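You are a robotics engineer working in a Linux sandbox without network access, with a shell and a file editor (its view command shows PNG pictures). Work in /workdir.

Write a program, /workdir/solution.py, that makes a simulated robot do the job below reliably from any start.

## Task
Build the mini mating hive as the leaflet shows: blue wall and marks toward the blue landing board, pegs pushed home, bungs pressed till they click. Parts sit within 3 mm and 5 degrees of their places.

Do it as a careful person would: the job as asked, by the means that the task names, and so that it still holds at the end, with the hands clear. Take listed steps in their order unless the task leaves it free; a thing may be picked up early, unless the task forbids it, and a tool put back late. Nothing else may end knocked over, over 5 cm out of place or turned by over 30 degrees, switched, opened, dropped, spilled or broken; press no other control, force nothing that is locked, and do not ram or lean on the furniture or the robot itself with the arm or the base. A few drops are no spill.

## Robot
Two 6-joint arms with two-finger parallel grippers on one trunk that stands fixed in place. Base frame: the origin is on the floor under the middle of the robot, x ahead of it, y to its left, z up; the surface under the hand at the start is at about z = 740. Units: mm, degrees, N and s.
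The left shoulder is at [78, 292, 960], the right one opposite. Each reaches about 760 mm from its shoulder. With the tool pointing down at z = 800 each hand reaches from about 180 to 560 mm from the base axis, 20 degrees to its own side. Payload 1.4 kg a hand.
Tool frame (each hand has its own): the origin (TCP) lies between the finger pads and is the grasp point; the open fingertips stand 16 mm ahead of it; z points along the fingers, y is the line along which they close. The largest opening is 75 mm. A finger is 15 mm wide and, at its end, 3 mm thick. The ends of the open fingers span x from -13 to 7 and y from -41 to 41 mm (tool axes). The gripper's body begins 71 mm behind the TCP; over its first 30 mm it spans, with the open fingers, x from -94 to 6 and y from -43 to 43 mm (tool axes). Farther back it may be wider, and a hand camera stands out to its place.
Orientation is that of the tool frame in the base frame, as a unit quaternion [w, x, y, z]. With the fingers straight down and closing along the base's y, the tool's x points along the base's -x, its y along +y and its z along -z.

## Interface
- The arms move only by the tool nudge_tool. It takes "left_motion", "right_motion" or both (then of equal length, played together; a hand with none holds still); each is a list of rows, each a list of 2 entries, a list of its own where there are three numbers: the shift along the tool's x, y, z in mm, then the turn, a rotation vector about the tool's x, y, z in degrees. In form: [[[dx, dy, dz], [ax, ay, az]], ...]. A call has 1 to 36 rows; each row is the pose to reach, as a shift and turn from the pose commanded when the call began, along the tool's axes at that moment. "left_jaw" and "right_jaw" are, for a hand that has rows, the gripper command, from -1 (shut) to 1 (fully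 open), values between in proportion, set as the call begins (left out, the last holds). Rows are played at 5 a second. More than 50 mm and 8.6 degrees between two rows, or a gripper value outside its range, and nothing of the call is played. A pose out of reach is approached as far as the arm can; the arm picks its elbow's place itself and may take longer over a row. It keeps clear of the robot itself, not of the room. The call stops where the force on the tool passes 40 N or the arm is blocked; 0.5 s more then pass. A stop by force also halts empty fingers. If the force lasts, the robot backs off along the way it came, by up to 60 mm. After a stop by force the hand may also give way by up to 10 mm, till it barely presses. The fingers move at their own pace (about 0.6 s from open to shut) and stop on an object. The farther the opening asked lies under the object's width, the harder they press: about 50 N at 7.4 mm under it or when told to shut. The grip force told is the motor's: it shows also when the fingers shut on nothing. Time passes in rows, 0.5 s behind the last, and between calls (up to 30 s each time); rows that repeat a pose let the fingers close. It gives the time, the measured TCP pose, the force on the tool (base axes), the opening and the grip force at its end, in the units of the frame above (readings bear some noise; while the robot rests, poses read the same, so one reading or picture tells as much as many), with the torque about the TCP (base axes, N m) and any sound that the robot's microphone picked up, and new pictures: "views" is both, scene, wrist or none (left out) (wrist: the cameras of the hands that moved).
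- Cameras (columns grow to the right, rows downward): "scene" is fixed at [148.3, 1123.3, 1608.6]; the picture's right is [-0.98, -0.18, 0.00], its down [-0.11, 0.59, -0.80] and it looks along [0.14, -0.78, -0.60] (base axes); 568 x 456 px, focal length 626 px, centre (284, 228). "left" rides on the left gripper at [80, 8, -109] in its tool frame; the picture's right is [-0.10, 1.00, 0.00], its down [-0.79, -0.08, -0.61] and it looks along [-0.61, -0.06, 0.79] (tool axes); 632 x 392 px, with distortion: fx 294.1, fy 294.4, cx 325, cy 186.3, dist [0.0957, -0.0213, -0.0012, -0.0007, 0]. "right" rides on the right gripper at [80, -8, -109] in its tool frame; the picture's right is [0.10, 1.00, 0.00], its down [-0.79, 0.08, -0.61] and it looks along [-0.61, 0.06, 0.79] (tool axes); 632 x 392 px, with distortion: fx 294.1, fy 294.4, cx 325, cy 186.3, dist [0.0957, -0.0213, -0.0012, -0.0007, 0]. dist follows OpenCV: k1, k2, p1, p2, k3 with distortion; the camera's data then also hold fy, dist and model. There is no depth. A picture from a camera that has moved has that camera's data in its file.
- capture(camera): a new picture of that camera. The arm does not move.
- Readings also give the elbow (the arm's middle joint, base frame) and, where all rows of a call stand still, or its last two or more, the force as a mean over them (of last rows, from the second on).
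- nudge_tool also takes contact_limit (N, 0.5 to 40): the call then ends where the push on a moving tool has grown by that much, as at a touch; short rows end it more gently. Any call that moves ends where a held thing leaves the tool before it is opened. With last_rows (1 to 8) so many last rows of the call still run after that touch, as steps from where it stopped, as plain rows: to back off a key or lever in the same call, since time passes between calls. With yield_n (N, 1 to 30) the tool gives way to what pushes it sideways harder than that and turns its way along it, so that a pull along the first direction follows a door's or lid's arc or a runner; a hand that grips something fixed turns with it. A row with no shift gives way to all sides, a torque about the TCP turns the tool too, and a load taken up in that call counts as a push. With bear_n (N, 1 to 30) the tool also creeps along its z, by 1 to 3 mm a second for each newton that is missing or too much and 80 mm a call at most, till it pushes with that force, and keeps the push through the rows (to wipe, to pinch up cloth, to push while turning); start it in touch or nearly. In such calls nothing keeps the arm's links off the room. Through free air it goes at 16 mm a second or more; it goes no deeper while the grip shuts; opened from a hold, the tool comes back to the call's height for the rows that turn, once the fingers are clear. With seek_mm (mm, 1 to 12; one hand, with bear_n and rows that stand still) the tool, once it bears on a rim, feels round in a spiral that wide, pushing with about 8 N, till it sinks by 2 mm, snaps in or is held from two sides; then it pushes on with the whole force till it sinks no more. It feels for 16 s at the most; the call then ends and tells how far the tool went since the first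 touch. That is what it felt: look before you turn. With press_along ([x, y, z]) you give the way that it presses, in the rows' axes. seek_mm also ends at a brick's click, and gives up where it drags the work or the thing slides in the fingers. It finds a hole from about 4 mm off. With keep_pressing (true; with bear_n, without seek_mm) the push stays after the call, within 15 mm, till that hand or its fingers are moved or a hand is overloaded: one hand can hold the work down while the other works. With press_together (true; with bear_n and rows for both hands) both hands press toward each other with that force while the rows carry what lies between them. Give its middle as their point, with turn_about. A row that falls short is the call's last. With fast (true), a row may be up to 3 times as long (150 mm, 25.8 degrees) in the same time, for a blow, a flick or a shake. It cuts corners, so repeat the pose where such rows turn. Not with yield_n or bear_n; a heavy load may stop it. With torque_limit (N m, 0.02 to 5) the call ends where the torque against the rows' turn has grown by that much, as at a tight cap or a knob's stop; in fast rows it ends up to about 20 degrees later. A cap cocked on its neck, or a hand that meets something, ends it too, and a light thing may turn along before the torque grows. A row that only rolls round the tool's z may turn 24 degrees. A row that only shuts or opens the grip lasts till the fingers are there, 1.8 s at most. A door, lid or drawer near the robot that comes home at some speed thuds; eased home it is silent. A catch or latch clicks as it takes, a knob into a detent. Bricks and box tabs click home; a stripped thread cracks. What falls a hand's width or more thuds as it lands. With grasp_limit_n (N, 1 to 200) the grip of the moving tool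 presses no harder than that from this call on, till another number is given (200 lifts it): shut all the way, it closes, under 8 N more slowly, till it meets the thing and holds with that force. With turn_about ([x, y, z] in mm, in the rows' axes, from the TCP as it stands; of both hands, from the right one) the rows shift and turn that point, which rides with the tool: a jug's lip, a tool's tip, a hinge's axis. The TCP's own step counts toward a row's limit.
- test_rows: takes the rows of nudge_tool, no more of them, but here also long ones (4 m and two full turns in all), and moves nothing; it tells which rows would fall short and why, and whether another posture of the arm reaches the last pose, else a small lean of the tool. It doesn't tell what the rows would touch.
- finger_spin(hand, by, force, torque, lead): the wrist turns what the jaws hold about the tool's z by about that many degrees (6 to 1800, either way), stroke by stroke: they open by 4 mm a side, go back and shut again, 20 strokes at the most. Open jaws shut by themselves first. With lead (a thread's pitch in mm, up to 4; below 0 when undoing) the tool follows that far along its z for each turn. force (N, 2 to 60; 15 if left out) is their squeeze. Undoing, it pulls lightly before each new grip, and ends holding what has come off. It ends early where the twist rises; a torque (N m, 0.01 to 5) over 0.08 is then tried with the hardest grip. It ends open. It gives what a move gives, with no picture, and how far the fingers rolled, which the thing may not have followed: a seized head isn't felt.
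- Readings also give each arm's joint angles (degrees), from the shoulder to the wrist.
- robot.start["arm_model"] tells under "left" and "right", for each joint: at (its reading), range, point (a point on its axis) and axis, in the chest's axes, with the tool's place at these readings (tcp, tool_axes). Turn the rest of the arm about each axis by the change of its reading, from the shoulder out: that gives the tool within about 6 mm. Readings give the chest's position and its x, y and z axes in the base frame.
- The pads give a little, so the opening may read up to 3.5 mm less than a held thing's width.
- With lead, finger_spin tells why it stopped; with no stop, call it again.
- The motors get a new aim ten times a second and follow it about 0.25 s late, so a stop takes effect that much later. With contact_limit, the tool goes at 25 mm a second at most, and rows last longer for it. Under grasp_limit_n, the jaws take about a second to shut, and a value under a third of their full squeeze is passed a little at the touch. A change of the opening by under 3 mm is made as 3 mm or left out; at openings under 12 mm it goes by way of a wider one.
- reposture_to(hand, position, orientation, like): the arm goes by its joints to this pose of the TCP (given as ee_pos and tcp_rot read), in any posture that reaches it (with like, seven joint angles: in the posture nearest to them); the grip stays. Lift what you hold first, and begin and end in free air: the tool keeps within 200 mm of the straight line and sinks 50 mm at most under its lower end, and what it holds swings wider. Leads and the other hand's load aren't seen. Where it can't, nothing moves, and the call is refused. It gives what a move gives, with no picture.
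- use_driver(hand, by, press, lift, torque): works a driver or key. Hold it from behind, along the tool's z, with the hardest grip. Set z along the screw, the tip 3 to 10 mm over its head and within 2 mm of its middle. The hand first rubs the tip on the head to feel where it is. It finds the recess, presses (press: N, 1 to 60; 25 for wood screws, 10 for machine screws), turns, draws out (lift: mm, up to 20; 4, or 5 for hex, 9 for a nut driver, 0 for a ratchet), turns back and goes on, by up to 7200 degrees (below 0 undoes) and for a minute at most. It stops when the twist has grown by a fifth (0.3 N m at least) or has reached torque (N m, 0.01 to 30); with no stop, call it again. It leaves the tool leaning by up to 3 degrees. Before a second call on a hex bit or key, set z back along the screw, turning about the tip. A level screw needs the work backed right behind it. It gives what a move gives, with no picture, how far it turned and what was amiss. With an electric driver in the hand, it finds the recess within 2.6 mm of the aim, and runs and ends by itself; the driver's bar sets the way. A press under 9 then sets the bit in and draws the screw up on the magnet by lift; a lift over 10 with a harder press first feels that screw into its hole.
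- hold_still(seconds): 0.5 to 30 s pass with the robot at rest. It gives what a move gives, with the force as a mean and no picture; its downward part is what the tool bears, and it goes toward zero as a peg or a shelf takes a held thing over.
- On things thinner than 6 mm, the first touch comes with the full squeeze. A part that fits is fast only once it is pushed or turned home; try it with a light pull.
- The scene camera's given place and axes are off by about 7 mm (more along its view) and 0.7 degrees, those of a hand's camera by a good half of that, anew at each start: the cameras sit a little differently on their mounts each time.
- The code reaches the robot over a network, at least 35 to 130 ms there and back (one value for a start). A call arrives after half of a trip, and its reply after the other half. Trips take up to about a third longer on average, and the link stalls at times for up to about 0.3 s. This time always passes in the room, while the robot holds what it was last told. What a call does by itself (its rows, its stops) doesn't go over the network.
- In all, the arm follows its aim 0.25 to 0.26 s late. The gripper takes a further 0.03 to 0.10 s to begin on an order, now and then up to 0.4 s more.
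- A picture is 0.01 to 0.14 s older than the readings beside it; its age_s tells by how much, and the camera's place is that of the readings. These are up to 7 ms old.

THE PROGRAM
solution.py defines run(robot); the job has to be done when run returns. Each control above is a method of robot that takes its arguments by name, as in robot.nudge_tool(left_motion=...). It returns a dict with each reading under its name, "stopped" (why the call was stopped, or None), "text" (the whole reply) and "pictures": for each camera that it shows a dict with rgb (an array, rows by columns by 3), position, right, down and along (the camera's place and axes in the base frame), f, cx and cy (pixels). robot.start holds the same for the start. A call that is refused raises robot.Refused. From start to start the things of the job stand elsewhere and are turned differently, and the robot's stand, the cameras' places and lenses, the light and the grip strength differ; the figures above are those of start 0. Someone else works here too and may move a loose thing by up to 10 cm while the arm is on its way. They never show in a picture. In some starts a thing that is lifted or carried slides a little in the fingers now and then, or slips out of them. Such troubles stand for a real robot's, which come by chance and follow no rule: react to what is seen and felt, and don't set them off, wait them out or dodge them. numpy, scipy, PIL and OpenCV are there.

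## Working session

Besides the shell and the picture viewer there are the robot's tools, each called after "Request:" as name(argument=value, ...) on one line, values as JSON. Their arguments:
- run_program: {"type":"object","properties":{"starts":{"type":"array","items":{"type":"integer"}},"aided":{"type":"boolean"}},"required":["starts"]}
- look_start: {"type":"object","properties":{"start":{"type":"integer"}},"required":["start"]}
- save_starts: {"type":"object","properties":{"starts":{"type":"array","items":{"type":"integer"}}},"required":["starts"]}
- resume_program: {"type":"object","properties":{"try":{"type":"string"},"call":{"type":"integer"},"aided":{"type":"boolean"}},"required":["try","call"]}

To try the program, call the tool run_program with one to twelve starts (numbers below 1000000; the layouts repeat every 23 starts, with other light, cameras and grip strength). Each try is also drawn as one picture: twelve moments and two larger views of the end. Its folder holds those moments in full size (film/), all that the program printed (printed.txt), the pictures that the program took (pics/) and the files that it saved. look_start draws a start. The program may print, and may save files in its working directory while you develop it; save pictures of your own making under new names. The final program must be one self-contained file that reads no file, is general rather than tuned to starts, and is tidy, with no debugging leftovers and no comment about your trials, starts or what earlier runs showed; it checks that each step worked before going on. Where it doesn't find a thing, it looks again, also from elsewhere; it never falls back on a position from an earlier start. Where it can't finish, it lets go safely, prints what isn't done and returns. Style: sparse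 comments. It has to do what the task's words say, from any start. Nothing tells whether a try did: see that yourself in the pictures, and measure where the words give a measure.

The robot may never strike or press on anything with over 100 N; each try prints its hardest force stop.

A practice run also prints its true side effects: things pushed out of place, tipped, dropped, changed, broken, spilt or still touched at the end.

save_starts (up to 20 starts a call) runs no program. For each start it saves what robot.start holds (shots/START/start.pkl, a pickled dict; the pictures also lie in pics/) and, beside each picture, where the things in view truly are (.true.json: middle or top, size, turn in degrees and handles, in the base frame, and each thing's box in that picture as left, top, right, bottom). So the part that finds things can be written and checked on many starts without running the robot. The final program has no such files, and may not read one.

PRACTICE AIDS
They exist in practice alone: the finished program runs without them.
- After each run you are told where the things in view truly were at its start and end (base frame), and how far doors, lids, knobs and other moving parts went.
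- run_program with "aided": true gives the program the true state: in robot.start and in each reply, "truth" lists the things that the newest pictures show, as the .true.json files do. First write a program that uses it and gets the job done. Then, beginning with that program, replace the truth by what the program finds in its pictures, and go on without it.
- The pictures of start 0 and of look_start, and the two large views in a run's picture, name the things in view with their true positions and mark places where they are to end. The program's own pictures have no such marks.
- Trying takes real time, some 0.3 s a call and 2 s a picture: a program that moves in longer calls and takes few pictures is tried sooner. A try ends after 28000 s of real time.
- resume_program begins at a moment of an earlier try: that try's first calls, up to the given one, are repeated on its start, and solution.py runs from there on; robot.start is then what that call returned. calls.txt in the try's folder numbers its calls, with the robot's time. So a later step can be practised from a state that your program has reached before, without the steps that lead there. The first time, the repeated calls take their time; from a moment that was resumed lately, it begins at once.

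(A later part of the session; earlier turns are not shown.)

```bash
cd /workdir && wc -l src/*.py && cat mk.sh
```

```text
   170 src/a_geom.py
   118 src/b_shape.py
   107 src/c_param.py
   140 src/c_parts.py
   162 src/d_view.py
   233 src/e_world.py
    37 src/exp.py
   284 src/f_find.py
   182 src/g_space.py
   102 src/h_hand.py
   213 src/i_site.py
   182 src/j_route.py
   253 src/k_job.py
    38 src/kin.py
    29 src/t1.py
    46 src/t10.py
    32 src/t2.py
    25 src/t3.py
    46 src/t4.py
    19 src/t5.py
    25 src/t6.py
    18 src/t7.py
    27 src/t8.py
    17 src/t9.py
   101 src/vis0.py
    72 src/z_log.py
  2678 total
#!/bin/bash
cd /workdir; cat src/a_geom.py src/b_shape.py src/c_parts.py src/d_view.py src/e_world.py src/f_find.py src/g_space.py src/h_hand.py $(ls src/[i-m]_*.py 2>/dev/null) src/z_log.py src/$1.py > solution.py; python3 -m py_compile solution.py
```

```bash
cd /workdir && cat src/h_hand.py && cat src/t10.py && cat jl.py
```

```text
# ---------------------------------------------------------------- moving a hand

class Trouble(Exception):
    """A step did not go as planned."""


class Mislaid(Trouble):
    def __init__(self, part):
        super().__init__(f"the {part.name} is not where it was thought to be")
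        self.part = part


class Hand(ArmModel):
    """Joint friction is met by leading the command on long moves and by shaking it slightly on fine ones."""
    USUAL_SAG = np.array([0, -.2, -.25, 0, 0, 0])
    SHAKE = np.array([1, 1, -1, 1, 1, 1])

    def __init__(self, world, name, robot):
        super().__init__(world, name)
        self.robot, self.load, self.width, self.sag, self.adrift = robot, None, 0., self.USUAL_SAG, False
        self.dropped = False
        world.arms.append(self)
        self.read(robot.start)

    def read(self, reply):
        super().read(reply)
        self.reply, self.posture = reply, (self.q, self.play, self.opening)

    def take_in(self, reply):
        for hand in self.world.arms:
            hand.read(reply)

    def boxes(self, q, opening=None):
        return arm_boxes(self, q, self.opening if opening is None else opening, self.load and (self.load.shape, self.load.local))

    def friction(self, q):
        return np.array([.5, .0036 * norm(links(self.side, q)[4][:2, 3] - self.origin[:2, 3]), 1.1, .7, .8, .8])

    def nudge(self, rows, opening=None, **options):
        if opening is not None:
            options[self.name + "_jaw"] = float(np.clip(opening / 37.5 - 1, -1, 1))
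        options[self.name + "_motion"] = [[row[:3].tolist(), row[3:].tolist()] for row in rows]
        self.take_in(self.robot.nudge_tool(**options))
        return self.reply["stopped"]

    def send(self, commands, opening=None):
        commands = np.clip(commands, Q_MIN - 1.5, Q_MAX + 1.5)
        if not np.isfinite(commands).all():
            raise Trouble("a pose is out of reach")
        for first in range(0, len(commands), 36):
            part, start = commands[first:first + 36], inv(forward(self.side, self.command))
            self.command = part[-1]
            stopped = self.nudge([untwist(start @ T) for T in forward(self.side, part)], None if first else opening, fast=True)
            if stopped:
                self.dropped = "thing" in stopped
                self.lose_track()
                raise Trouble(f"the {self.name} arm stopped: {stopped}")

    def lose_track(self):
        self.command, self.adrift = self.q, True

    def regain_track(self):
        """Makes the command known again; only in free air."""
        if self.adrift:
            self.command, self.adrift, name = self.q, False, self.name
            self.take_in(self.robot.reposture_to(hand=name, position=list(self.reply[name + "_ee_pos"]),
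                                                 orientation=list(self.reply[name + "_tcp_rot"]), like=list(self.reply[name + "_joint angles"])))

    def follow(self, path, opening=None):
        commands = []
        for a, b in zip(path, path[1:]):
            shift, turn = gap(forward(self.side, a), forward(self.side, b))
            count = int(max(shift / 40, turn / 9, abs(b - a).max() / 8)) + 3
            lead = self.friction(b) * np.tanh(b - a) + self.sag
            commands += [a + (b - a) * (1 - np.cos(np.pi * k / count)) / 2 + lead for k in range(1, count + 1)]
        self.send(commands, opening)

    def shake_along(self, Ts, opening=None, free=True):
        """Goes through these tool poses and settles at the last."""
        q = self.angles_for(np.array([*Ts] + [Ts[-1]] * 6))
        size = np.r_[[2.1] * (len(Ts) + 2), 1.9, 1.6, 1.1, 0] * (-1) ** np.arange(len(q))
        self.send(q + self.sag + size[:, None] * self.friction(q[-1]) * self.SHAKE, opening)
        if free:
            self.sag = np.clip(self.sag + .6 * (q[-1] - self.q), -1.2, 1.2)

    def glide(self, T, opening=None, free=True, pace=9.):
        shift, turn = gap(self.T, T)
        count = int(max(shift / pace, turn / 3)) + 1
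        self.shake_along([blend(self.T, T, (k + 1) / count) for k in range(count)], opening, free)

    def set_jaw(self, opening, **options):
        self.nudge([np.zeros(6)], opening, **options)

    def relax(self):
        self.send([self.q] * 2)

    def feel(self, way, force, width=None):
        """Pushes along a way; with a width it first feels round for an opening."""
        options = dict(bear_n=force, press_along=(self.T[:3, :3].T @ way).tolist(), **({"seek_mm": width} if width else {}))
        self.nudge([np.zeros(6)] * (2 if width else 12), **options)
        self.lose_track()

def run(robot):
    robot = Logged(robot); W = World(); HH = [Hand(W, n, robot) for n in ("left", "right")]
    rng = np.random.default_rng(int(abs(robot.start["right_ee_pos"][1]) * 10)); fam = []
    def play(cs):
        kw = {}
        for h, c in zip(HH, cs):
            C = inv(forward(h.side, h.command)); kw[h.name + "_motion"] = [[r[:3].tolist(), r[3:].tolist()] for r in [untwist(C @ forward(h.side, x)) for x in c]]; h.command = np.array(c[-1])
        o = robot.nudge_tool(fast=True, **kw); HH[0].take_in(o)
        if o["stopped"]:
            for h in HH: h.lose_track(); h.regain_track()
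    def go(qs):
        play([[h.command + (q - h.command) * (1 - np.cos(np.pi * k / 18)) / 2 for k in range(1, 19)] for h, q in zip(HH, qs)])
    for block in range(12):
        Hs = []
        for h in HH:
            while True:
                r, a = rng.uniform(230, 600), rng.uniform(-28, 25)
                T = pose([60 + r * np.cos(a * RAD), h.side * (300 + r * np.sin(a * RAD)), rng.uniform(925, 950)], facing(a * h.side, rng.uniform(0, 25) * (r > 400), rng.uniform(-80, 80)))
                q = inverse(h.side, T)
                if np.isfinite(strain(q)) and q[3] < 79 and q[2] > 40 and abs(T[1, 3]) > 130: break
            Hs.append(T)
        go([inverse(h.side, T) for h, T in zip(HH, Hs)])
        for trial in range(44):
            kind = rng.choice(5, p=[.3, .3, .15, .1, .15]); n = rng.choice([1, 2, 3, 5]); m = rng.choice([2, 4, 6, 9]); cs = []; par = []
            for h, H in zip(HH, Hs):
                b = h.friction(h.q); q0 = h.q; g = inverse(h.side, pose(rng.uniform(-1, 1, 3) * [4, 4, 14]) @ H); sag = h.USUAL_SAG
                if kind == 0:
                    lead = b * np.sign(g - q0) * rng.uniform(.7, 1.3); pre = rng.random() < .5; back = rng.choice([1, 0, 0])
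                    c = [q0 + lead * (1 if pre else 0)] + [q0 + (g - q0) * k / n + lead for k in range(1, n + 1)] + [g + lead * back]; par.append((pre, back))
                elif kind == 1:
                    k = rng.uniform(1.8, 4); sg = np.r_[1, 1, rng.choice([-1, 1], 4)] * rng.choice([-1, 1]); end = rng.uniform(.3, 1)
                    am = np.linspace(k, k * end, m + 2) * (-1) ** np.arange(m + 2)
                    c = [q0 + (g - q0) * min(1, (i + 1) / 2) + a * b * sg for i, a in enumerate(am)] + [g]; par.append((k, sg, end))
                elif kind == 2:
                    a = rng.uniform(1, 3.5, 6) * rng.choice([-1, 0, 1], 6); a[1:4] = abs(a[1:4]) * np.where(abs(g - q0) > 1.5, np.sign(g - q0), np.sign(a))[1:4]
                    c = [q0, q0 + a * b, q0]; par.append(a)
                elif kind == 3:
                    d = np.r_[rng.normal(size=6) * .5] * [1, 0, 0, 1, 1, 1]; lead = b * np.sign(d)
                    c = [q0 + lead] + [q0 + d * k / n + lead for k in range(1, n + 1)]; par.append(d)
                else:
                    d = np.r_[rng.normal(size=6) * .5] * [1, 0, 0, 1, 1, 1]; k = rng.uniform(1.8, 3.5); end = rng.uniform(.3, 1)
                    c = [q0 + d + a * b * [1, 0, 0, 1, 1, 1] for a in np.linspace(k, k * end, m + 2) * (-1) ** np.arange(m + 2)] + [q0 + d]; par.append((d, k, end))
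                cs.append(np.clip(np.array(c) + sag, Q_MIN, Q_MAX))
            play(cs); fam.append((DEV["n"], kind, n, m, par))
        pickle.dump(fam, open("fam.pk", "wb"))
exec(open('dev2.py').read())
def calls(run):
    """(n, side, command rows in joint space, q before, q after, reply)"""
    L=log2(run);q={};C={};out=[]
    for o in L:
        if 'left_ee_pos' not in o or 'left_joint angles' not in o:continue
        for name,side in(('left',1),('right',-1)):
            qq=np.delete(o[name+'_joint angles'],2);r=o['kw'].get(name+'_motion')
            if o['call']=='start':C[name]=forward(side,qq);C[name]=pose(o[name+'_ee_pos'],quaternion_matrix(o[name+'_tcp_rot']))
            if o['call']=='reposture_to' and o['kw']['hand']==name:C[name]=pose(o['kw']['position'],quaternion_matrix(o['kw']['orientation']))
            if r and o['call']=='nudge_tool':
                Ts=np.array([C[name]]+[C[name]@twist(np.r_[a,b]) for a,b in r]);C[name]=Ts[-1];out.append((o['n'],side,inverse(side,Ts),q[name],qq,o))
            q[name]=qq
    return out
if __name__=='__main__':
    for n,side,c,q0,q1,o in calls(sys.argv[1]):
        if int(sys.argv[2])<=n<=int(sys.argv[3]):print(n,side,len(c)-1,'q',q1.round(0),'cmd-q',(c[-1]-q1).round(1),'moved',(q1-q0).round(1),'last',(c[-2]-c[-1]).round(1)[:2])
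```

```bash
cd /workdir && cat src/a_geom.py src/e_world.py src/z_log.py
```

```text
"""Builds the mini mating hive with two arms and their hand cameras."""
import collections
import functools
import itertools

import cv2
import numpy as np
from scipy.sparse.csgraph import dijkstra
from scipy.spatial import ConvexHull
from scipy.spatial.distance import cdist
from scipy.spatial.transform import Rotation

cv2.setNumThreads(1)

# ---------------------------------------------------------------- geometry (mm, degrees)

RAD = np.pi / 180
TABLE_Z = 740.
UP = np.array([0., 0., 1.])
norm = np.linalg.norm


def unit(v):
    return np.asarray(v, float) / (norm(v) + 1e-12)


def skew(v):
    return np.array([[0, -v[2], v[1]], [v[2], 0, -v[0]], [-v[1], v[0], 0]])


def rot(v):
    return cv2.Rodrigues(np.array(v, float) * RAD)[0]


def rotvec(R):
    return Rotation.from_matrix(R).as_rotvec(degrees=True)


def rx(a):
    return rot([a, 0, 0])


def ry(a):
    return rot([0, a, 0])


def rz(a):
    return rot([0, 0, a])


def pose(p=(0, 0, 0), R=None):
    T = np.eye(4)
    T[:3, 3] = p
    if R is not None:
        T[:3, :3] = R
    return T


def inv(T):
    out = np.zeros_like(T)
    out[..., :3, :3] = np.swapaxes(T[..., :3, :3], -1, -2)
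    out[..., :3, 3] = -(out[..., :3, :3] @ T[..., :3, 3:])[..., 0]
    out[..., 3, 3] = 1
    return out


def apply(T, points):
    return np.asarray(points) @ T[:3, :3].T + T[:3, 3]


def twist(x):
    return pose(x[:3], rot(x[3:]))


def untwist(T):
    return np.r_[T[:3, 3], rotvec(T[:3, :3])]


def adjoint(T):
    A = np.zeros((6, 6))
    A[:3, :3] = A[3:, 3:] = T[:3, :3]
    A[:3, 3:] = skew(T[:3, 3]) @ T[:3, :3] * RAD
    return A


def gap(A, B):
    d = untwist(inv(A) @ B)
    return norm(d[:3]), norm(d[3:])


def blend(A, B, share):
    return A @ twist(untwist(inv(A) @ B) * share)


def heading(v):
    return np.arctan2(v[1], v[0]) / RAD


def quaternion_matrix(q):
    return Rotation.from_quat([q[1], q[2], q[3], q[0]]).as_matrix()


# ---------------------------------------------------------------- kinematics (side: left 1, right -1)

DOWN = np.diag([-1., 1., -1.])
Q_MIN = np.array([-148., -88, 2, -88, 2, -118])
Q_MAX = np.array([173., 118, 175, 88, 178, 118])
UPPER_ARM, FOREARM, FOREARM_ANGLE = 264., np.hypot(245, 60), heading([245, 60])
JOINT_AXES = [2, 1, 1, 1, 0, 2]
TOOL = pose([-44, 0, -166.3], DOWN)


def joint_signs(side):
    return np.array([-side, 1, 1, 1, side, side])


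def links(side, q):
    """Frames of the six links and the tool, for one posture or an array of them."""
    angles = (np.asarray(q, float) - [0, 0, 90, 90, 90, 0]) * joint_signs(side) * RAD
    shifts = [(60, 300 * side, 960), (20, 0, 0), (0, 0, UPPER_ARM), (245, 0, 60), (0, 0, -74), (0, 0, 0)]
    frames, T = [], np.eye(4)
    for j, (axis, shift) in enumerate(zip(JOINT_AXES, shifts)):
        step = np.empty(angles.shape[:-1] + (4, 4))
        step[...] = pose(shift)
        a, b = (axis + 1) % 3, (axis + 2) % 3
        step[..., a, a] = step[..., b, b] = np.cos(angles[..., j])
        step[..., b, a] = np.sin(angles[..., j])
        step[..., a, b] = -step[..., b, a]
        T = T @ step
        frames.append(T)
    return frames + [T @ TOOL]


def forward(side, q):
    return links(side, q)[-1]


def inverse(side, T):
    """Joint angles for one tool pose or an array of them; NaN where the arm is too short."""
    R = T[..., :3, :3]
    wrist = T[..., :3, 3] - 166.3 * R[..., 2] - 44 * R[..., 0] - [60, 300 * side, 960]
    turn = np.arctan2(wrist[..., 1], wrist[..., 0])
    c, s = np.cos(turn)[..., None], np.sin(turn)[..., None]
    M = R @ DOWN
    ahead, across = c * M[..., 0, :] + s * M[..., 1, :], c * M[..., 1, :] - s * M[..., 0, :]
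    roll = -np.arcsin(np.clip(across[..., 2], -1, 1))
    pitch = np.arctan2(ahead[..., 2], M[..., 2, 2])
    spin = np.arctan2(across[..., 0], across[..., 1])
    x = np.hypot(wrist[..., 0], wrist[..., 1]) - 20 + 74 * np.sin(pitch)
    z = wrist[..., 2] + 74 * np.cos(pitch)
    with np.errstate(invalid="ignore"):
        bend = np.arccos((x * x + z * z - UPPER_ARM ** 2 - FOREARM ** 2) / (2 * UPPER_ARM * FOREARM))
    shoulder = (np.arctan2(x, z) - np.arctan2(FOREARM * np.sin(bend), UPPER_ARM + FOREARM * np.cos(bend))) / RAD
    elbow = bend / RAD + FOREARM_ANGLE
    return np.stack([-side * turn / RAD, shoulder, elbow, pitch / RAD + 180 - shoulder - elbow,
                     90 + side * roll / RAD, side * spin / RAD], -1)


def joint_twists(side, q):
    """World twist for one degree of each joint, as columns."""
    frames = np.array(links(side, q)[:6])
    axes = frames[range(6), :3, JOINT_AXES] * joint_signs(side)[:, None]
    return np.vstack([np.cross(frames[:, :3, 3], axes).T * RAD, axes.T])


def camera_mount(side):
    right, along = unit([-.0972 * side, .9953, 0]), np.array([-.6096, -.0595 * side, .7905])
    along = unit(along - right * (right @ along))
    return pose([80.1, 8.1 * side, -108.7], np.c_[right, np.cross(along, right), along])


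# ---------------------------------------------------------------- what is known: a Kalman filter over arms and parts

class Body:
    """A part. Its pose is kept relative to a parent: the room (None), a hand or another part."""

    def __init__(self, world, name, shape, loose=True):
        self.world, self.name, self.shape, self.loose, self.slot = world, name, shape, loose, world.allot(6)
        self.parent, self.local, self.known = None, np.eye(4), False
        world.bodies.append(self)

    @property
    def T(self):
        return self.local if self.parent is None else self.parent.T @ self.local

    def jacobian(self):
        J = np.zeros((6, len(self.world.P))) if self.parent is None else self.parent.jacobian()
        J[:, self.slot] += adjoint(self.T)
        return J

    def loosen(self, spread, frame=None):
        """Adds uncertainty along the axes of a frame; by default the room's, at the body's origin."""
        A = adjoint(inv(self.T) @ (pose(self.T[:3, 3]) if frame is None else frame))
        self.world.P[self.slot, self.slot] += A @ np.diag(np.square(spread)) @ A.T

    def attach(self, parent):
        T, J, P = self.T, self.jacobian(), self.world.P
        F = np.eye(len(P))
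        F[self.slot] = adjoint(inv(T)) @ (J if parent is None else J - parent.jacobian())
        self.world.P = F @ P @ F.T
        self.parent, self.local = parent, T if parent is None else inv(parent.T) @ T

    def reset(self, T, spread, parent=None, frame=None):
        self.parent, self.local = parent, T if parent is None else inv(parent.T) @ T
        self.world.P[self.slot] = self.world.P[:, self.slot] = 0
        self.known = True
        self.loosen(spread, frame)


class ArmModel:
    """Where a hand and its camera truly are, given the motor readings."""
    OFFSET, BASE, PLAY, MOUNT, DRIFT = (slice(k, k + 6) for k in range(0, 30, 6))
    DRIFT_SPREAD = np.array([.07, .06, .06, .1, .1, .12])
    PLAY_SCALE = np.array([.2, 3, 3, .4, .6, .8])

    def __init__(self, world, name):
        self.world, self.name, self.side = world, name, 1 if name == "left" else -1
        self.slot, self.origin = world.allot(30), pose([60, 300 * self.side, 960])
        self.errors = np.r_[np.zeros(6), 0, 0, -2, 0, -.6, 0, -.19, -.19, -.07, -.09, -.15, -.13, np.zeros(12)]
        spread = np.r_[.8, .9, 1.2, 3.5, 2, 2.5, 5, 5, 4, .5, .5, .2, [.05] * 6, 2.5, 2.5, 4.5, .3, .3, .3, self.DRIFT_SPREAD]
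        usual, mix = np.array([15., 20, 85, 75, 90, 15]), np.eye(30)
        mix[6:9, :6] = -(adjoint(pose(-forward(self.side, usual)[:3, 3])) @ joint_twists(self.side, usual))[:3]
        world.P[self.slot, self.slot] = mix @ np.diag(spread ** 2) @ mix.T
        self.q, self.command, self.play, self.opening, self.cached = None, None, np.zeros(6), 75., None

    def read(self, reply):
        q = np.delete(reply[self.name + "_joint angles"], 2)
        T = pose(reply[self.name + "_ee_pos"], quaternion_matrix(reply[self.name + "_tcp_rot"]))
        J = adjoint(inv(T)) @ joint_twists(self.side, q)
        weight = 1 / np.square([.12, .12, .12, .06, .06, .06])
        q = q + np.linalg.solve(J.T * weight @ J + np.eye(6) / .04 ** 2, J.T @ (weight * untwist(inv(forward(self.side, q)) @ T)))
        if self.command is None:
            self.command = q
        self.assume(q, np.tanh((self.command - q) / self.PLAY_SCALE), reply[self.name + "_gripper_width"])

    def assume(self, q, play, opening):
        if self.q is not None:
            moved = np.where(abs(q - self.q) > .04, q - self.q, 0)
            kept = np.exp(-abs(moved) / 30 - .1 * moved.any())
            drift = np.arange(len(self.world.P))[self.slot][self.DRIFT]
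            self.errors[self.DRIFT] *= kept
            self.world.P[drift] *= kept[:, None]
            self.world.P[:, drift] *= kept
            self.world.P[drift, drift] += (1 - kept ** 2) * self.DRIFT_SPREAD ** 2
        self.q, self.play, self.opening, self.cached = q, play, opening, None

    def true_angles(self, q, play):
        e, pitch, roll = self.errors, (q[..., 1:4].sum(-1) - 180) * RAD, (q[..., 4] - 90) * RAD
        q = q + e[self.OFFSET] + e[self.PLAY] * play + e[self.DRIFT]
        q[..., 3] -= np.sin(pitch) * (.35 + .25 * np.cos(roll))
        q[..., 4] -= np.sin(roll) * np.cos(pitch) * .28
        return q

    def base(self):
        return self.origin @ twist(self.errors[self.BASE]) @ inv(self.origin)

    def tool_at(self, q, play=0):
        return self.base() @ forward(self.side, self.true_angles(q, play))

    def angles_for(self, T, play=0):
        """Motor angles that truly bring the tool to T."""
        goal = inverse(self.side, inv(self.base()) @ T)
        q = goal - self.errors[self.OFFSET]
        return q + goal - self.true_angles(q, play)

    @property
    def T(self):
        if self.cached is None:
            self.cached = self.tool_at(self.q, self.play)
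        return self.cached

    def mount(self):
        return camera_mount(self.side) @ twist(self.errors[self.MOUNT])

    def camera(self):
        return self.T @ self.mount()

    def jacobian(self, of_camera=False):
        J, own = np.zeros((6, len(self.world.P))), np.zeros((6, 30))
        own[:, self.OFFSET] = own[:, self.DRIFT] = adjoint(self.base()) @ joint_twists(self.side, self.true_angles(self.q, self.play))
        own[:, self.PLAY] = own[:, self.OFFSET] * self.play
        own[:, self.BASE] = adjoint(self.origin)
        if of_camera:
            own[:, self.MOUNT] = adjoint(self.camera())
        J[:, self.slot] = own
        return J

    @property
    def shape(self):
        return gripper_shape(self.side, self.opening)


class World:
    SLACK = np.square([.1, .1, .1, .05, .05, .05])

    def __init__(self):
        self.P, self.bodies, self.arms = np.zeros((0, 0)), [], []

    def allot(self, size):
        self.P = np.pad(self.P, (0, size))
        return slice(len(self.P) - size, len(self.P))

    def state(self):
        return [a.errors.copy() for a in self.arms], [b.local for b in self.bodies]

    def set_state(self, state, change):
        for arm, errors in zip(self.arms, state[0]):
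            arm.errors, arm.cached = errors + change[arm.slot], None
        for body, local in zip(self.bodies, state[1]):
            body.local = local @ twist(change[body.slot])

    def snapshot(self):
        return self.state(), self.P.copy(), [(b.parent, b.known) for b in self.bodies]

    def restore(self, snapshot):
        self.P = snapshot[1].copy()
        self.set_state(snapshot[0], np.zeros(len(self.P)))
        for body, standing in zip(self.bodies, snapshot[2]):
            body.parent, body.known = standing

    def constrain(self, A, values, spread):
        """Takes in that A @ (change of state) should be these values."""
        PA = self.P @ A.T
        gain = PA @ np.linalg.inv(A @ PA + np.diag(np.square(spread)))
        self.set_state(self.state(), gain @ values)
        self.P = self.P - gain @ PA.T

    def recall(self, view=None):
        """Puts the arms as they were in a view, or as they are now."""
        for k, arm in enumerate(self.arms):
            arm.assume(*(view.postures[k] if view else arm.posture))

    def in_view(self, arm, view):
        eye = inv(arm.camera())
        return [t for t in self.arms + [b for b in self.bodies if b.known] if view.may_show(t.shape, eye @ t.T)]

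    def observe(self, arm, view, wanted=None, least=.45):
        """Fits the filter to the edges in a picture. Returns (share of edges found, their number) for each thing."""
        things, start = self.in_view(arm, view), self.state()
        shapes = [thing.shape for thing in things]
        wanted = [t for t in things if (t in self.bodies if wanted is None else t in wanted)]
        result, used = {}, list(wanted)
        while used:
            scores, change, shrink = self.fit_edges(arm, view, things, shapes, used, start)
            result.update(scores)
            wrong = [t for t in used if scores[t][0] < least and scores[t][1] >= 8]
            if not wrong:
                self.P = self.P - shrink
                self.P = (self.P + self.P.T) / 2
                break
            used = [t for t in used if t not in wrong]
            self.set_state(start, 0 * change)
        return result

    def fit_edges(self, arm, view, things, shapes, used, start):
        n, change, slack = 6 * len(used), np.zeros(len(self.P)), np.zeros(6 * len(used))
        belief, limit = None, 30.
        while True:
            eye, J = inv(arm.camera()), arm.jacobian(of_camera=True)
            A = np.vstack([adjoint(inv(t.T)) @ (t.jacobian() - J) for t in used])
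            prior = A @ self.P @ A.T + np.diag(np.tile(self.SLACK, len(used)))
            belief = prior if belief is None else belief
            items = [(shape, eye @ t.T) for shape, t in zip(shapes, things)]
            order, matches, widest = [things.index(t) for t in used], [], 0
            for k, e in enumerate(view.edges(items, order, eye[:3, 2], 6. if limit > 8 else 4.)):
                part = slice(6 * k, 6 * k + 6)
                if len(e) >= 8:
                    j = view.jacobian(e, items[order[k]][1])
                    spread = np.clip(1.5 * np.sqrt(((j @ belief[part, part]) * j).sum(1)), 1.2, limit / 2)
                    widest = max(widest, np.median(spread))
                    matches.append((used[k], part, j, spread, view.scan(e, np.ceil(2 * np.percentile(spread, 80)))))
            here = A @ change
            y, scores = here + slack, {t: (0., 0) for t in used}
            for narrowing in (1., .7, .5, .35):
                H, b = np.zeros((n, n)), np.zeros(n)
                for thing, part, j, spread, scan in matches:
                    expected = j @ (y - here)[part]
                    place, strength = nearest_steps(scan, expected, np.maximum(spread * narrowing, 1))
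                    scale = np.maximum(spread * narrowing * .6, .45)
                    weight = strength / (scale ** 2 + (place - expected) ** 2) / 4
                    H[part, part], b[part] = j.T * weight @ j, j.T @ (weight * (place + j @ here[part]))
                    scores[thing] = (np.mean((abs(place - expected) < .9) & (strength > 0)), len(j))
                solver = np.linalg.inv(np.eye(n) + H @ prior)
                y = prior @ solver @ b
            change = self.P @ A.T @ solver @ b
            slack = y - A @ change
            self.set_state(start, change)
            if widest < 1.6 and np.abs(y - here).max() < 1.5 or limit < 2.5:
                return scores, change, self.P @ A.T @ solver @ H @ A @ self.P
            belief, limit = 9 * prior @ solver + .1 * belief, min(limit, 2 * widest + 2) * .6

    def find_fingers(self, arm, view):
        """Corrects the camera's place on the hand from the outline of the fingers."""
        T, grid = inv(arm.mount()), np.arange(-13.5, 14, 1.5)
        e = view.edges([(arm.shape, T)], [0], -T[:3, 2], 6.)[0]
        dark = cv2.GaussianBlur(((view.rgb.max(2) < 80) & (np.ptp(view.rgb, axis=2) < 20)).astype(np.float32), (0, 0), 2)
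        shifts = np.array(list(itertools.product(grid, repeat=3)))
        uv, outward = view.pixels(apply(T, e.points) + shifts[:, None]), 3 * e.normal * np.where(e.inside[:, :1], 1, -1)
        best = shifts[(sample(dark, uv - outward) - sample(dark, uv + outward)).mean(1).argmax()]
        A = np.eye(len(self.P))[arm.slot][arm.MOUNT][:3]
        self.constrain(A, -best, [1.2, 1.2, 1.5])
        return self.observe(arm, view, [arm])[arm][0]


import pickle, time, os, traceback
DEV = dict(n=0, t=0., file=None, cpu=time.process_time())


def say(*a):
    if DEV["file"] is None:
        DEV["file"] = open(DEV.get("path", "dev.txt"), "w")
    print(f"{DEV['n']:4d} {DEV['t']:5.0f}", *a, file=DEV["file"], flush=True)


def short(b):
    return "".join(w[:3] for w in b.name.split()[:1]) + (b.name[-4] if "rack" in b.name else "") + str(b.world.bodies.index(b) - 6 if b.name in ("long wall", "frame", "peg", "bung") else "")


class Logged:
    def __init__(self, robot, first=0):
        self.robot, self.file, self.start = robot, open("log.pk", "wb"), robot.start
        DEV["n"] = first
        self.note("start", {}, robot.start)

    def note(self, name, kw, o):
        o = dict(o)
        o["pictures"] = {k: {a: b for a, b in p.items() if a != "rgb"} for k, p in o.get("pictures", {}).items()}
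        o.update(n=DEV["n"], call=name, kw=kw)
        DEV["t"] = o.get("t", DEV["t"])
        if o.get("stopped") or any("sound" in k for k in o):
            say("   !!", o.get("stopped"), {k: v for k, v in o.items() if "sound" in k})
        pickle.dump(o, self.file)
        self.file.flush()

    def __getattr__(self, name):
        f = getattr(self.robot, name)
        if name == "Refused":
            return f

        def call(*a, **kw):
            o = f(*a, **kw)
            DEV["n"] += 1
            self.note(name, kw, o)
            return o
        return call


def state_of(B):
    things = B.hands + B.world.bodies
    ix = lambda x: None if x is None else things.index(x)
    return dict(P=B.world.P, n=DEV["n"], outline=B.outline, certainty={ix(k): v for k, v in B.certainty.items()}, unfilled=len(B.unfilled),
                seated={ix(k): [s is v for s in SEATS].index(True) for k, v in B.seated.items()}, samples=[B.samples.get(h) for h in B.hands],
                bodies=[(ix(b.parent), b.local, b.known) for b in B.world.bodies],
                hands=[{**{k: v for k, v in h.__dict__.items() if k not in ("world", "robot", "load", "reply", "cached")}, "load": ix(h.load)} for h in B.hands])


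def checkpoint(B):
    pickle.dump({**state_of(B), "samples": [v and v.__dict__ for v in state_of(B)["samples"]]}, open(f"cp{DEV['n']}.pk", "wb"))
    say("CHECKPOINT", len(SEATS) - len(B.unfilled), "cpu", round(time.process_time() - DEV["cpu"]))


def load_state(B, s):
    things = B.hands + B.world.bodies
    at = lambda k: None if k is None else things[k]
    B.world.P, B.outline = s["P"], s["outline"]
    B.room.shape = room_shape(B.outline)
    B.certainty = {at(k): v for k, v in s["certainty"].items()}
    B.unfilled, B.seated = list(SEATS[len(SEATS) - s["unfilled"]:]), {at(k): SEATS[v] for k, v in s["seated"].items()}
    for b, (p, T, known) in zip(B.world.bodies, s["bodies"]):
        b.parent, b.local, b.known = at(p), T, known
    for h, d, v in zip(B.hands, s["hands"], s["samples"]):
        h.__dict__.update({**d, "load": at(d["load"]), "cached": None})
        B.samples[h] = View.__new__(View)
        B.samples[h].__dict__.update(v)
    DEV["n"] = s["n"]
```

```bash
cd /workdir && cat src/k_job.py
```

```text
# ---------------------------------------------------------------- the job

SLIP = np.array([1, .05, 1, .1, 1.5, .1])


class Builder(Site):
    def __init__(self, robot):
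        super().__init__(robot)
        self.unfilled, self.seated = list(SEATS), {}

    def holder(self, part):
        return next((hand for hand in self.hands if hand.load is part), None)

    def confirm(self, part, *eyes):
        share = self.look(*eyes)[part]
        if share is not None and share < LIKELY:
            raise Mislaid(part)

    def grasp(self, hand, part, grasp):
        """Closes a hand on a part that lies somewhere or is held by the other hand."""
        def aim(back=0.):
            return part.T @ grasp.pose @ leaning(grasp.lean) @ backed(back)

        giver = self.holder(part)
        eyes = [hand, giver] if giver else [hand]
        self.travel(hand, aim(HOVER), grasp.width + abs(grasp.lean) / 4 + FINGER_PLAY, hand.angles_for(np.array([aim(), pose(60 * UP) @ aim()])))
        part.loosen(SLIP, giver.T) if giver else part.loosen(LOOSE * .5)
        self.confirm(part, *eyes)
        hand.glide(aim(30))
        self.confirm(part, *eyes)
        for _ in range(3):
            hand.glide(aim())
            miss = gap(hand.T, aim())
            say("   at grasp", untwist(inv(aim()) @ hand.T).round(1))  #dev
            if miss[0] < 1.6 and miss[1] < 1.5:
                break
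        if miss[0] > 3.5:
            hand.glide(aim(30), free=False)
            raise Mislaid(part)
        hand.set_jaw(0, grasp_limit_n=7 if grasp.lean else 200)
        say("   width", hand.opening, grasp.width, hand.reply[hand.name + "_gripper_force"])  #dev
        if not -4.5 < hand.opening - grasp.width < 3.5 + abs(grasp.lean) / 3:
            self.release(hand, grasp.width)
            raise Mislaid(part)
        if giver:
            giver.load = None
        hand.load, hand.width = part, grasp.width
        in_tool = untwist(inv(aim()) @ hand.T) * [1, 0, 1, 0, 1, 0]
        part.reset(hand.T @ inv(grasp.pose @ twist(in_tool)), [.8, .3, .8, .8, 1.2, .6], hand, hand.T)
        if giver:
            self.release(giver, giver.width)

    def release(self, hand, width):
        hand.relax()
        hand.set_jaw(width + FINGER_PLAY, grasp_limit_n=200)
        hand.glide(hand.T @ backed(HOVER), free=False, pace=14.)

    def pick(self, hand, part, grasp):
        out, rack = way_out(part.shape, part.T, UP, self.obstacles(part)), part.parent
        self.grasp(hand, part, grasp)
        hand.glide(pose(out) @ hand.T, free=False)
        if grasp.lean:
            hand.set_jaw(0, grasp_limit_n=200)
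            say("   width", hand.opening)  #dev
        if rack:
            rack.loosen(LYING * 1.5)
        part.loosen(SLIP * 2 + [0, 0, 0, abs(grasp.lean) / 8, 0, 0], hand.T)
        self.check_load(hand, hand)

    def check_load(self, hand, *eyes):
        """Looks how the part sits in the fingers, and from the side if it has shifted."""
        part = hand.load
        part.loosen(SLIP / 2, hand.T)
        views = self.photograph(*eyes)
        share = self.study(views)[part]
        say("   in hand", untwist(part.local).round(1))  #dev
        if share is not None and share < LIKELY:
            slips = [hand.T @ pose([0, 0, z], ry(a)) @ part.local for a in range(-24, 25, 8) for z in (0, 7)]
            views += self.look_round(part, 2)
            found = self.search(part, views, apply(part.T, part.shape.centre), likely=slips)
            if not found or clearance(placed(part.T[None], part.shape.blocks), hand_boxes(hand.T, hand.opening))[0] > 3:
                hand.load = None
                hand.set_jaw(hand.width + FINGER_PLAY)
                raise Mislaid(part)
            part.attach(hand)

    def post_watcher(self, hand, part, poses):
        """Takes the other hand to where it sees the part at the first of these poses and is clear of all of them."""
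        other, tools = self.other(hand), poses @ inv(part.local)
        q = hand.angles_for(np.concatenate([tools, tools @ backed(HOVER)]))
        boxes = hand.boxes(np.vstack([q[np.isfinite(q).all(1)], hand.q]))
        scenery = [(part.shape, poses[0]), (hand.shape, tools[0])] + self.scenery(part)
        _, T = self.lookout([other], scenery, [(tools[0] @ hand.mount())[:3, 3]], [(boxes[0].reshape(-1, 4, 4), boxes[1].reshape(-1, 3))])
        if T is None:
            self.park(other)
            return [hand]
        self.travel(other, T)
        return [other, hand]

    def put(self, hand, base, place, way, gates, stop=0.):
        """Leads the held part to a place on a base, lining it up before each gate."""
        part, corners = hand.load, hand.load.shape.vertices

        def goal(height=0.):
            return base.T @ pose(way * height) @ place

        def tool(height):
            return goal(height) @ inv(part.local)

        def offsets():
            shifts = (apply(part.T, corners) - apply(goal(), corners)) @ base.T[:3, :3]
            return (shifts @ way).max(), norm(shifts - np.outer(shifts @ way, way), axis=1).max()

        def line_up(height):
            for _ in range(4):
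                self.check_load(hand, *eyes)
                above, aside = offsets()
                say("   line", height, round(above, 1), round(aside, 2), untwist(inv(goal(height)) @ part.T).round(2))  #dev
                if aside < 1 and abs(above - height) < 2:
                    break
                hand.glide(tool(height))

        def lower(height):
            level = offsets()[0]
            while level > height:
                level = max(height, level - 24)
                hand.glide(tool(level), free=False)
                for tries in range(1, 6):
                    above = offsets()[0]
                    say("   lower", round(level, 1), np.round(offsets(), 1), hand.reply[hand.name + "_wrist_force"])  #dev
                    if above < max(level, stop) + (2.5 if level > stop else 1.5):
                        break
                    if tries == 5:
                        raise Trouble(f"the {part.name} is stuck")
                    centre, angles = pose(apply(part.T, part.shape.centre)), np.arange(14) * 2.4
                    across = np.linalg.svd((base.T[:3, :3] @ way)[None])[2][1:]
                    wiggles = [centre @ pose(.5 * tries * np.array([np.cos(a), np.sin(a)]) @ across, rot(.3 * tries * np.sin(1.7 * a) * way)) @ inv(centre) for a in angles]
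                    hand.shake_along([w @ tool(min(level + 2, above - 3 - 1.5 * tries)) for w in wiggles + [np.eye(4)]], free=False)
                    base.loosen(LYING * (base is self.floor))
                    self.check_load(hand, *eyes)

        out = way_out(part.shape, goal(), base.T[:3, :3] @ way, self.obstacles(part))
        hover = pose(out) @ goal()
        self.travel(hand, hover @ inv(part.local))
        part.loosen(SLIP * 2, hand.T)
        base.loosen(LYING * 2 * (base is self.floor))
        eyes = self.post_watcher(hand, part, np.array([goal(gates[0] + 3), hover, goal(gates[0] / 2), goal(stop)])) if base is self.floor else [hand]
        self.check_load(hand, *eyes)
        for gate in gates:
            hand.glide(tool(gate + 3.5)) if gate == gates[0] else lower(gate + 3.5)
            line_up(gate + 3.5)
            lower(max(gate - 6, stop - 1))
        lower(stop - 1)
        hand.relax()
        hand.set_jaw(hand.width + FINGER_PLAY)
        hand.load = None
        part.reset(goal(), [1.2, 1.2, 1 + stop / 4, 1, 1, 1.5], base)
        hand.glide(hand.T @ backed(HOVER), free=False, pace=14.)
        base.loosen(LYING * (base is self.floor))
        self.confirm(part, *eyes)

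    def deviation(self, part, seat):
        """How far a part is from a seat: the shift of its middle, and its turn."""
        Ts = inv(seat.pose @ part.shape.turns) @ inv(self.floor.T) @ part.T
        T = Ts[np.trace(Ts, axis1=1, axis2=2).argmax()]
        turn = rotvec(T[:3, :3])
        return norm(apply(T, part.shape.centre) - part.shape.centre), norm(turn[:2] if len(part.shape.turns) > 2 else turn)

    def advance(self, part, seat, aside=False):
        """Takes a part one stage toward its seat, or out of the way. Tells whether it is there."""
        planner, hand = Planner(self, part, seat, self.unfilled), self.holder(part)
        if not hand:
            move = planner.first_move(aside)
            if not move.kind:
                raise Trouble(f"the {part.name} cannot be grasped")
            hand = move.details
            say(" pick", part.name, hand.name, move.kind, round(move.cost, 1), "lean", move.grasp.lean, "w", move.grasp.width, untwist(move.grasp.pose).round())  #dev
            self.pick(hand, part, move.grasp)
        move = planner.next_move(hand, aside)
        say(" move", part.name, hand.name, move.kind, round(move.cost, 1))  #dev
        if move.kind == "seat":
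            drop, turn = move.details
            self.put(hand, self.floor, seat.pose @ turn, seat.way, seat.gates, drop)
        elif move.kind == "lay":
            self.put(hand, self.room, move.details, UP, [3])
        elif move.kind == "pass":
            self.travel(hand, move.details[0])
            self.grasp(self.other(hand), part, move.details[1])
        else:
            raise Trouble(f"there is no place for the {part.name}")
        return move.kind == ("lay" if aside else "seat")

    def recover(self, trouble):
        say(" TROUBLE", repr(trouble))  #dev
        for hand in self.hands:
            part = hand.load
            if part and (hand.opening < hand.width - 4.5 or hand.dropped):
                hand.load = None
                part.attach(None)
                hand.set_jaw(hand.width + FINGER_PLAY)
                trouble = Mislaid(part)
            elif part:
                hand.glide(pose(way_out(part.shape, part.T, UP, self.obstacles(part))) @ hand.T, free=False)
        if isinstance(trouble, Mislaid):
            self.find(trouble.part)

    def choose(self, seat):
        """Of like parts, the one in a hand, or the one that is easiest to seat."""
        parts = [part for part in self.named(seat.name) if part not in self.seated]
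        if len(parts) == 1 or any(map(self.holder, parts)):
            return max(parts, key=lambda part: bool(self.holder(part)))
        return min(parts, key=lambda part: norm(part.T[:2, 3]))

    def bring(self, part, seat, aside=False):
        trouble = None
        for _ in range(8):
            try:
                if trouble:
                    self.recover(trouble)
                trouble = None
                if self.certainty[part] < .7 and not self.holder(part):
                    self.find(part)
                    self.certainty[part] = 1
                if self.advance(part, seat, aside):
                    say(" deviation", np.round(self.deviation(part, seat), 1), untwist(inv(self.floor.T @ seat.pose) @ part.T).round(1))  #dev
                    if aside or np.less(self.deviation(part, seat), (2.2, 3.5)).all():
                        return
            except Trouble as new:
                trouble = new
        raise Trouble(f"the {part.name} could not be fitted ({trouble})")

    def in_the_way(self, part, seat):
        """Whether a small part lies on the hive's floor or on another part, or would be out of reach beside the walls."""
        planner = Planner(self, part, seat, self.unfilled)
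        boxes = placed(part.T[None], part.shape.blocks)
        others = [b for b in self.parts + [self.floor] if b is not part and b.known]
        if clearance(boxes, joined([placed(b.T, b.shape.blocks) for b in others]))[0] < 4:
            return True
        now, later = (min(planner.pick_costs(hand, part.T, obstacles)[0].min() for hand in self.hands) for obstacles in (planner.obstacles, planner.at_seat))
        return later > now + 3

    def clear_site(self):
        for part in self.parts[:13:-1]:
            seat = next(s for s in SEATS if s.name == part.name)
            if self.in_the_way(part, seat):
                say("aside", part.name)  #dev
                self.bring(part, seat, True)

    def fill(self, seat):
        part = self.choose(seat)
        self.bring(part, seat)
        self.seated[part] = self.unfilled.pop(0)
```

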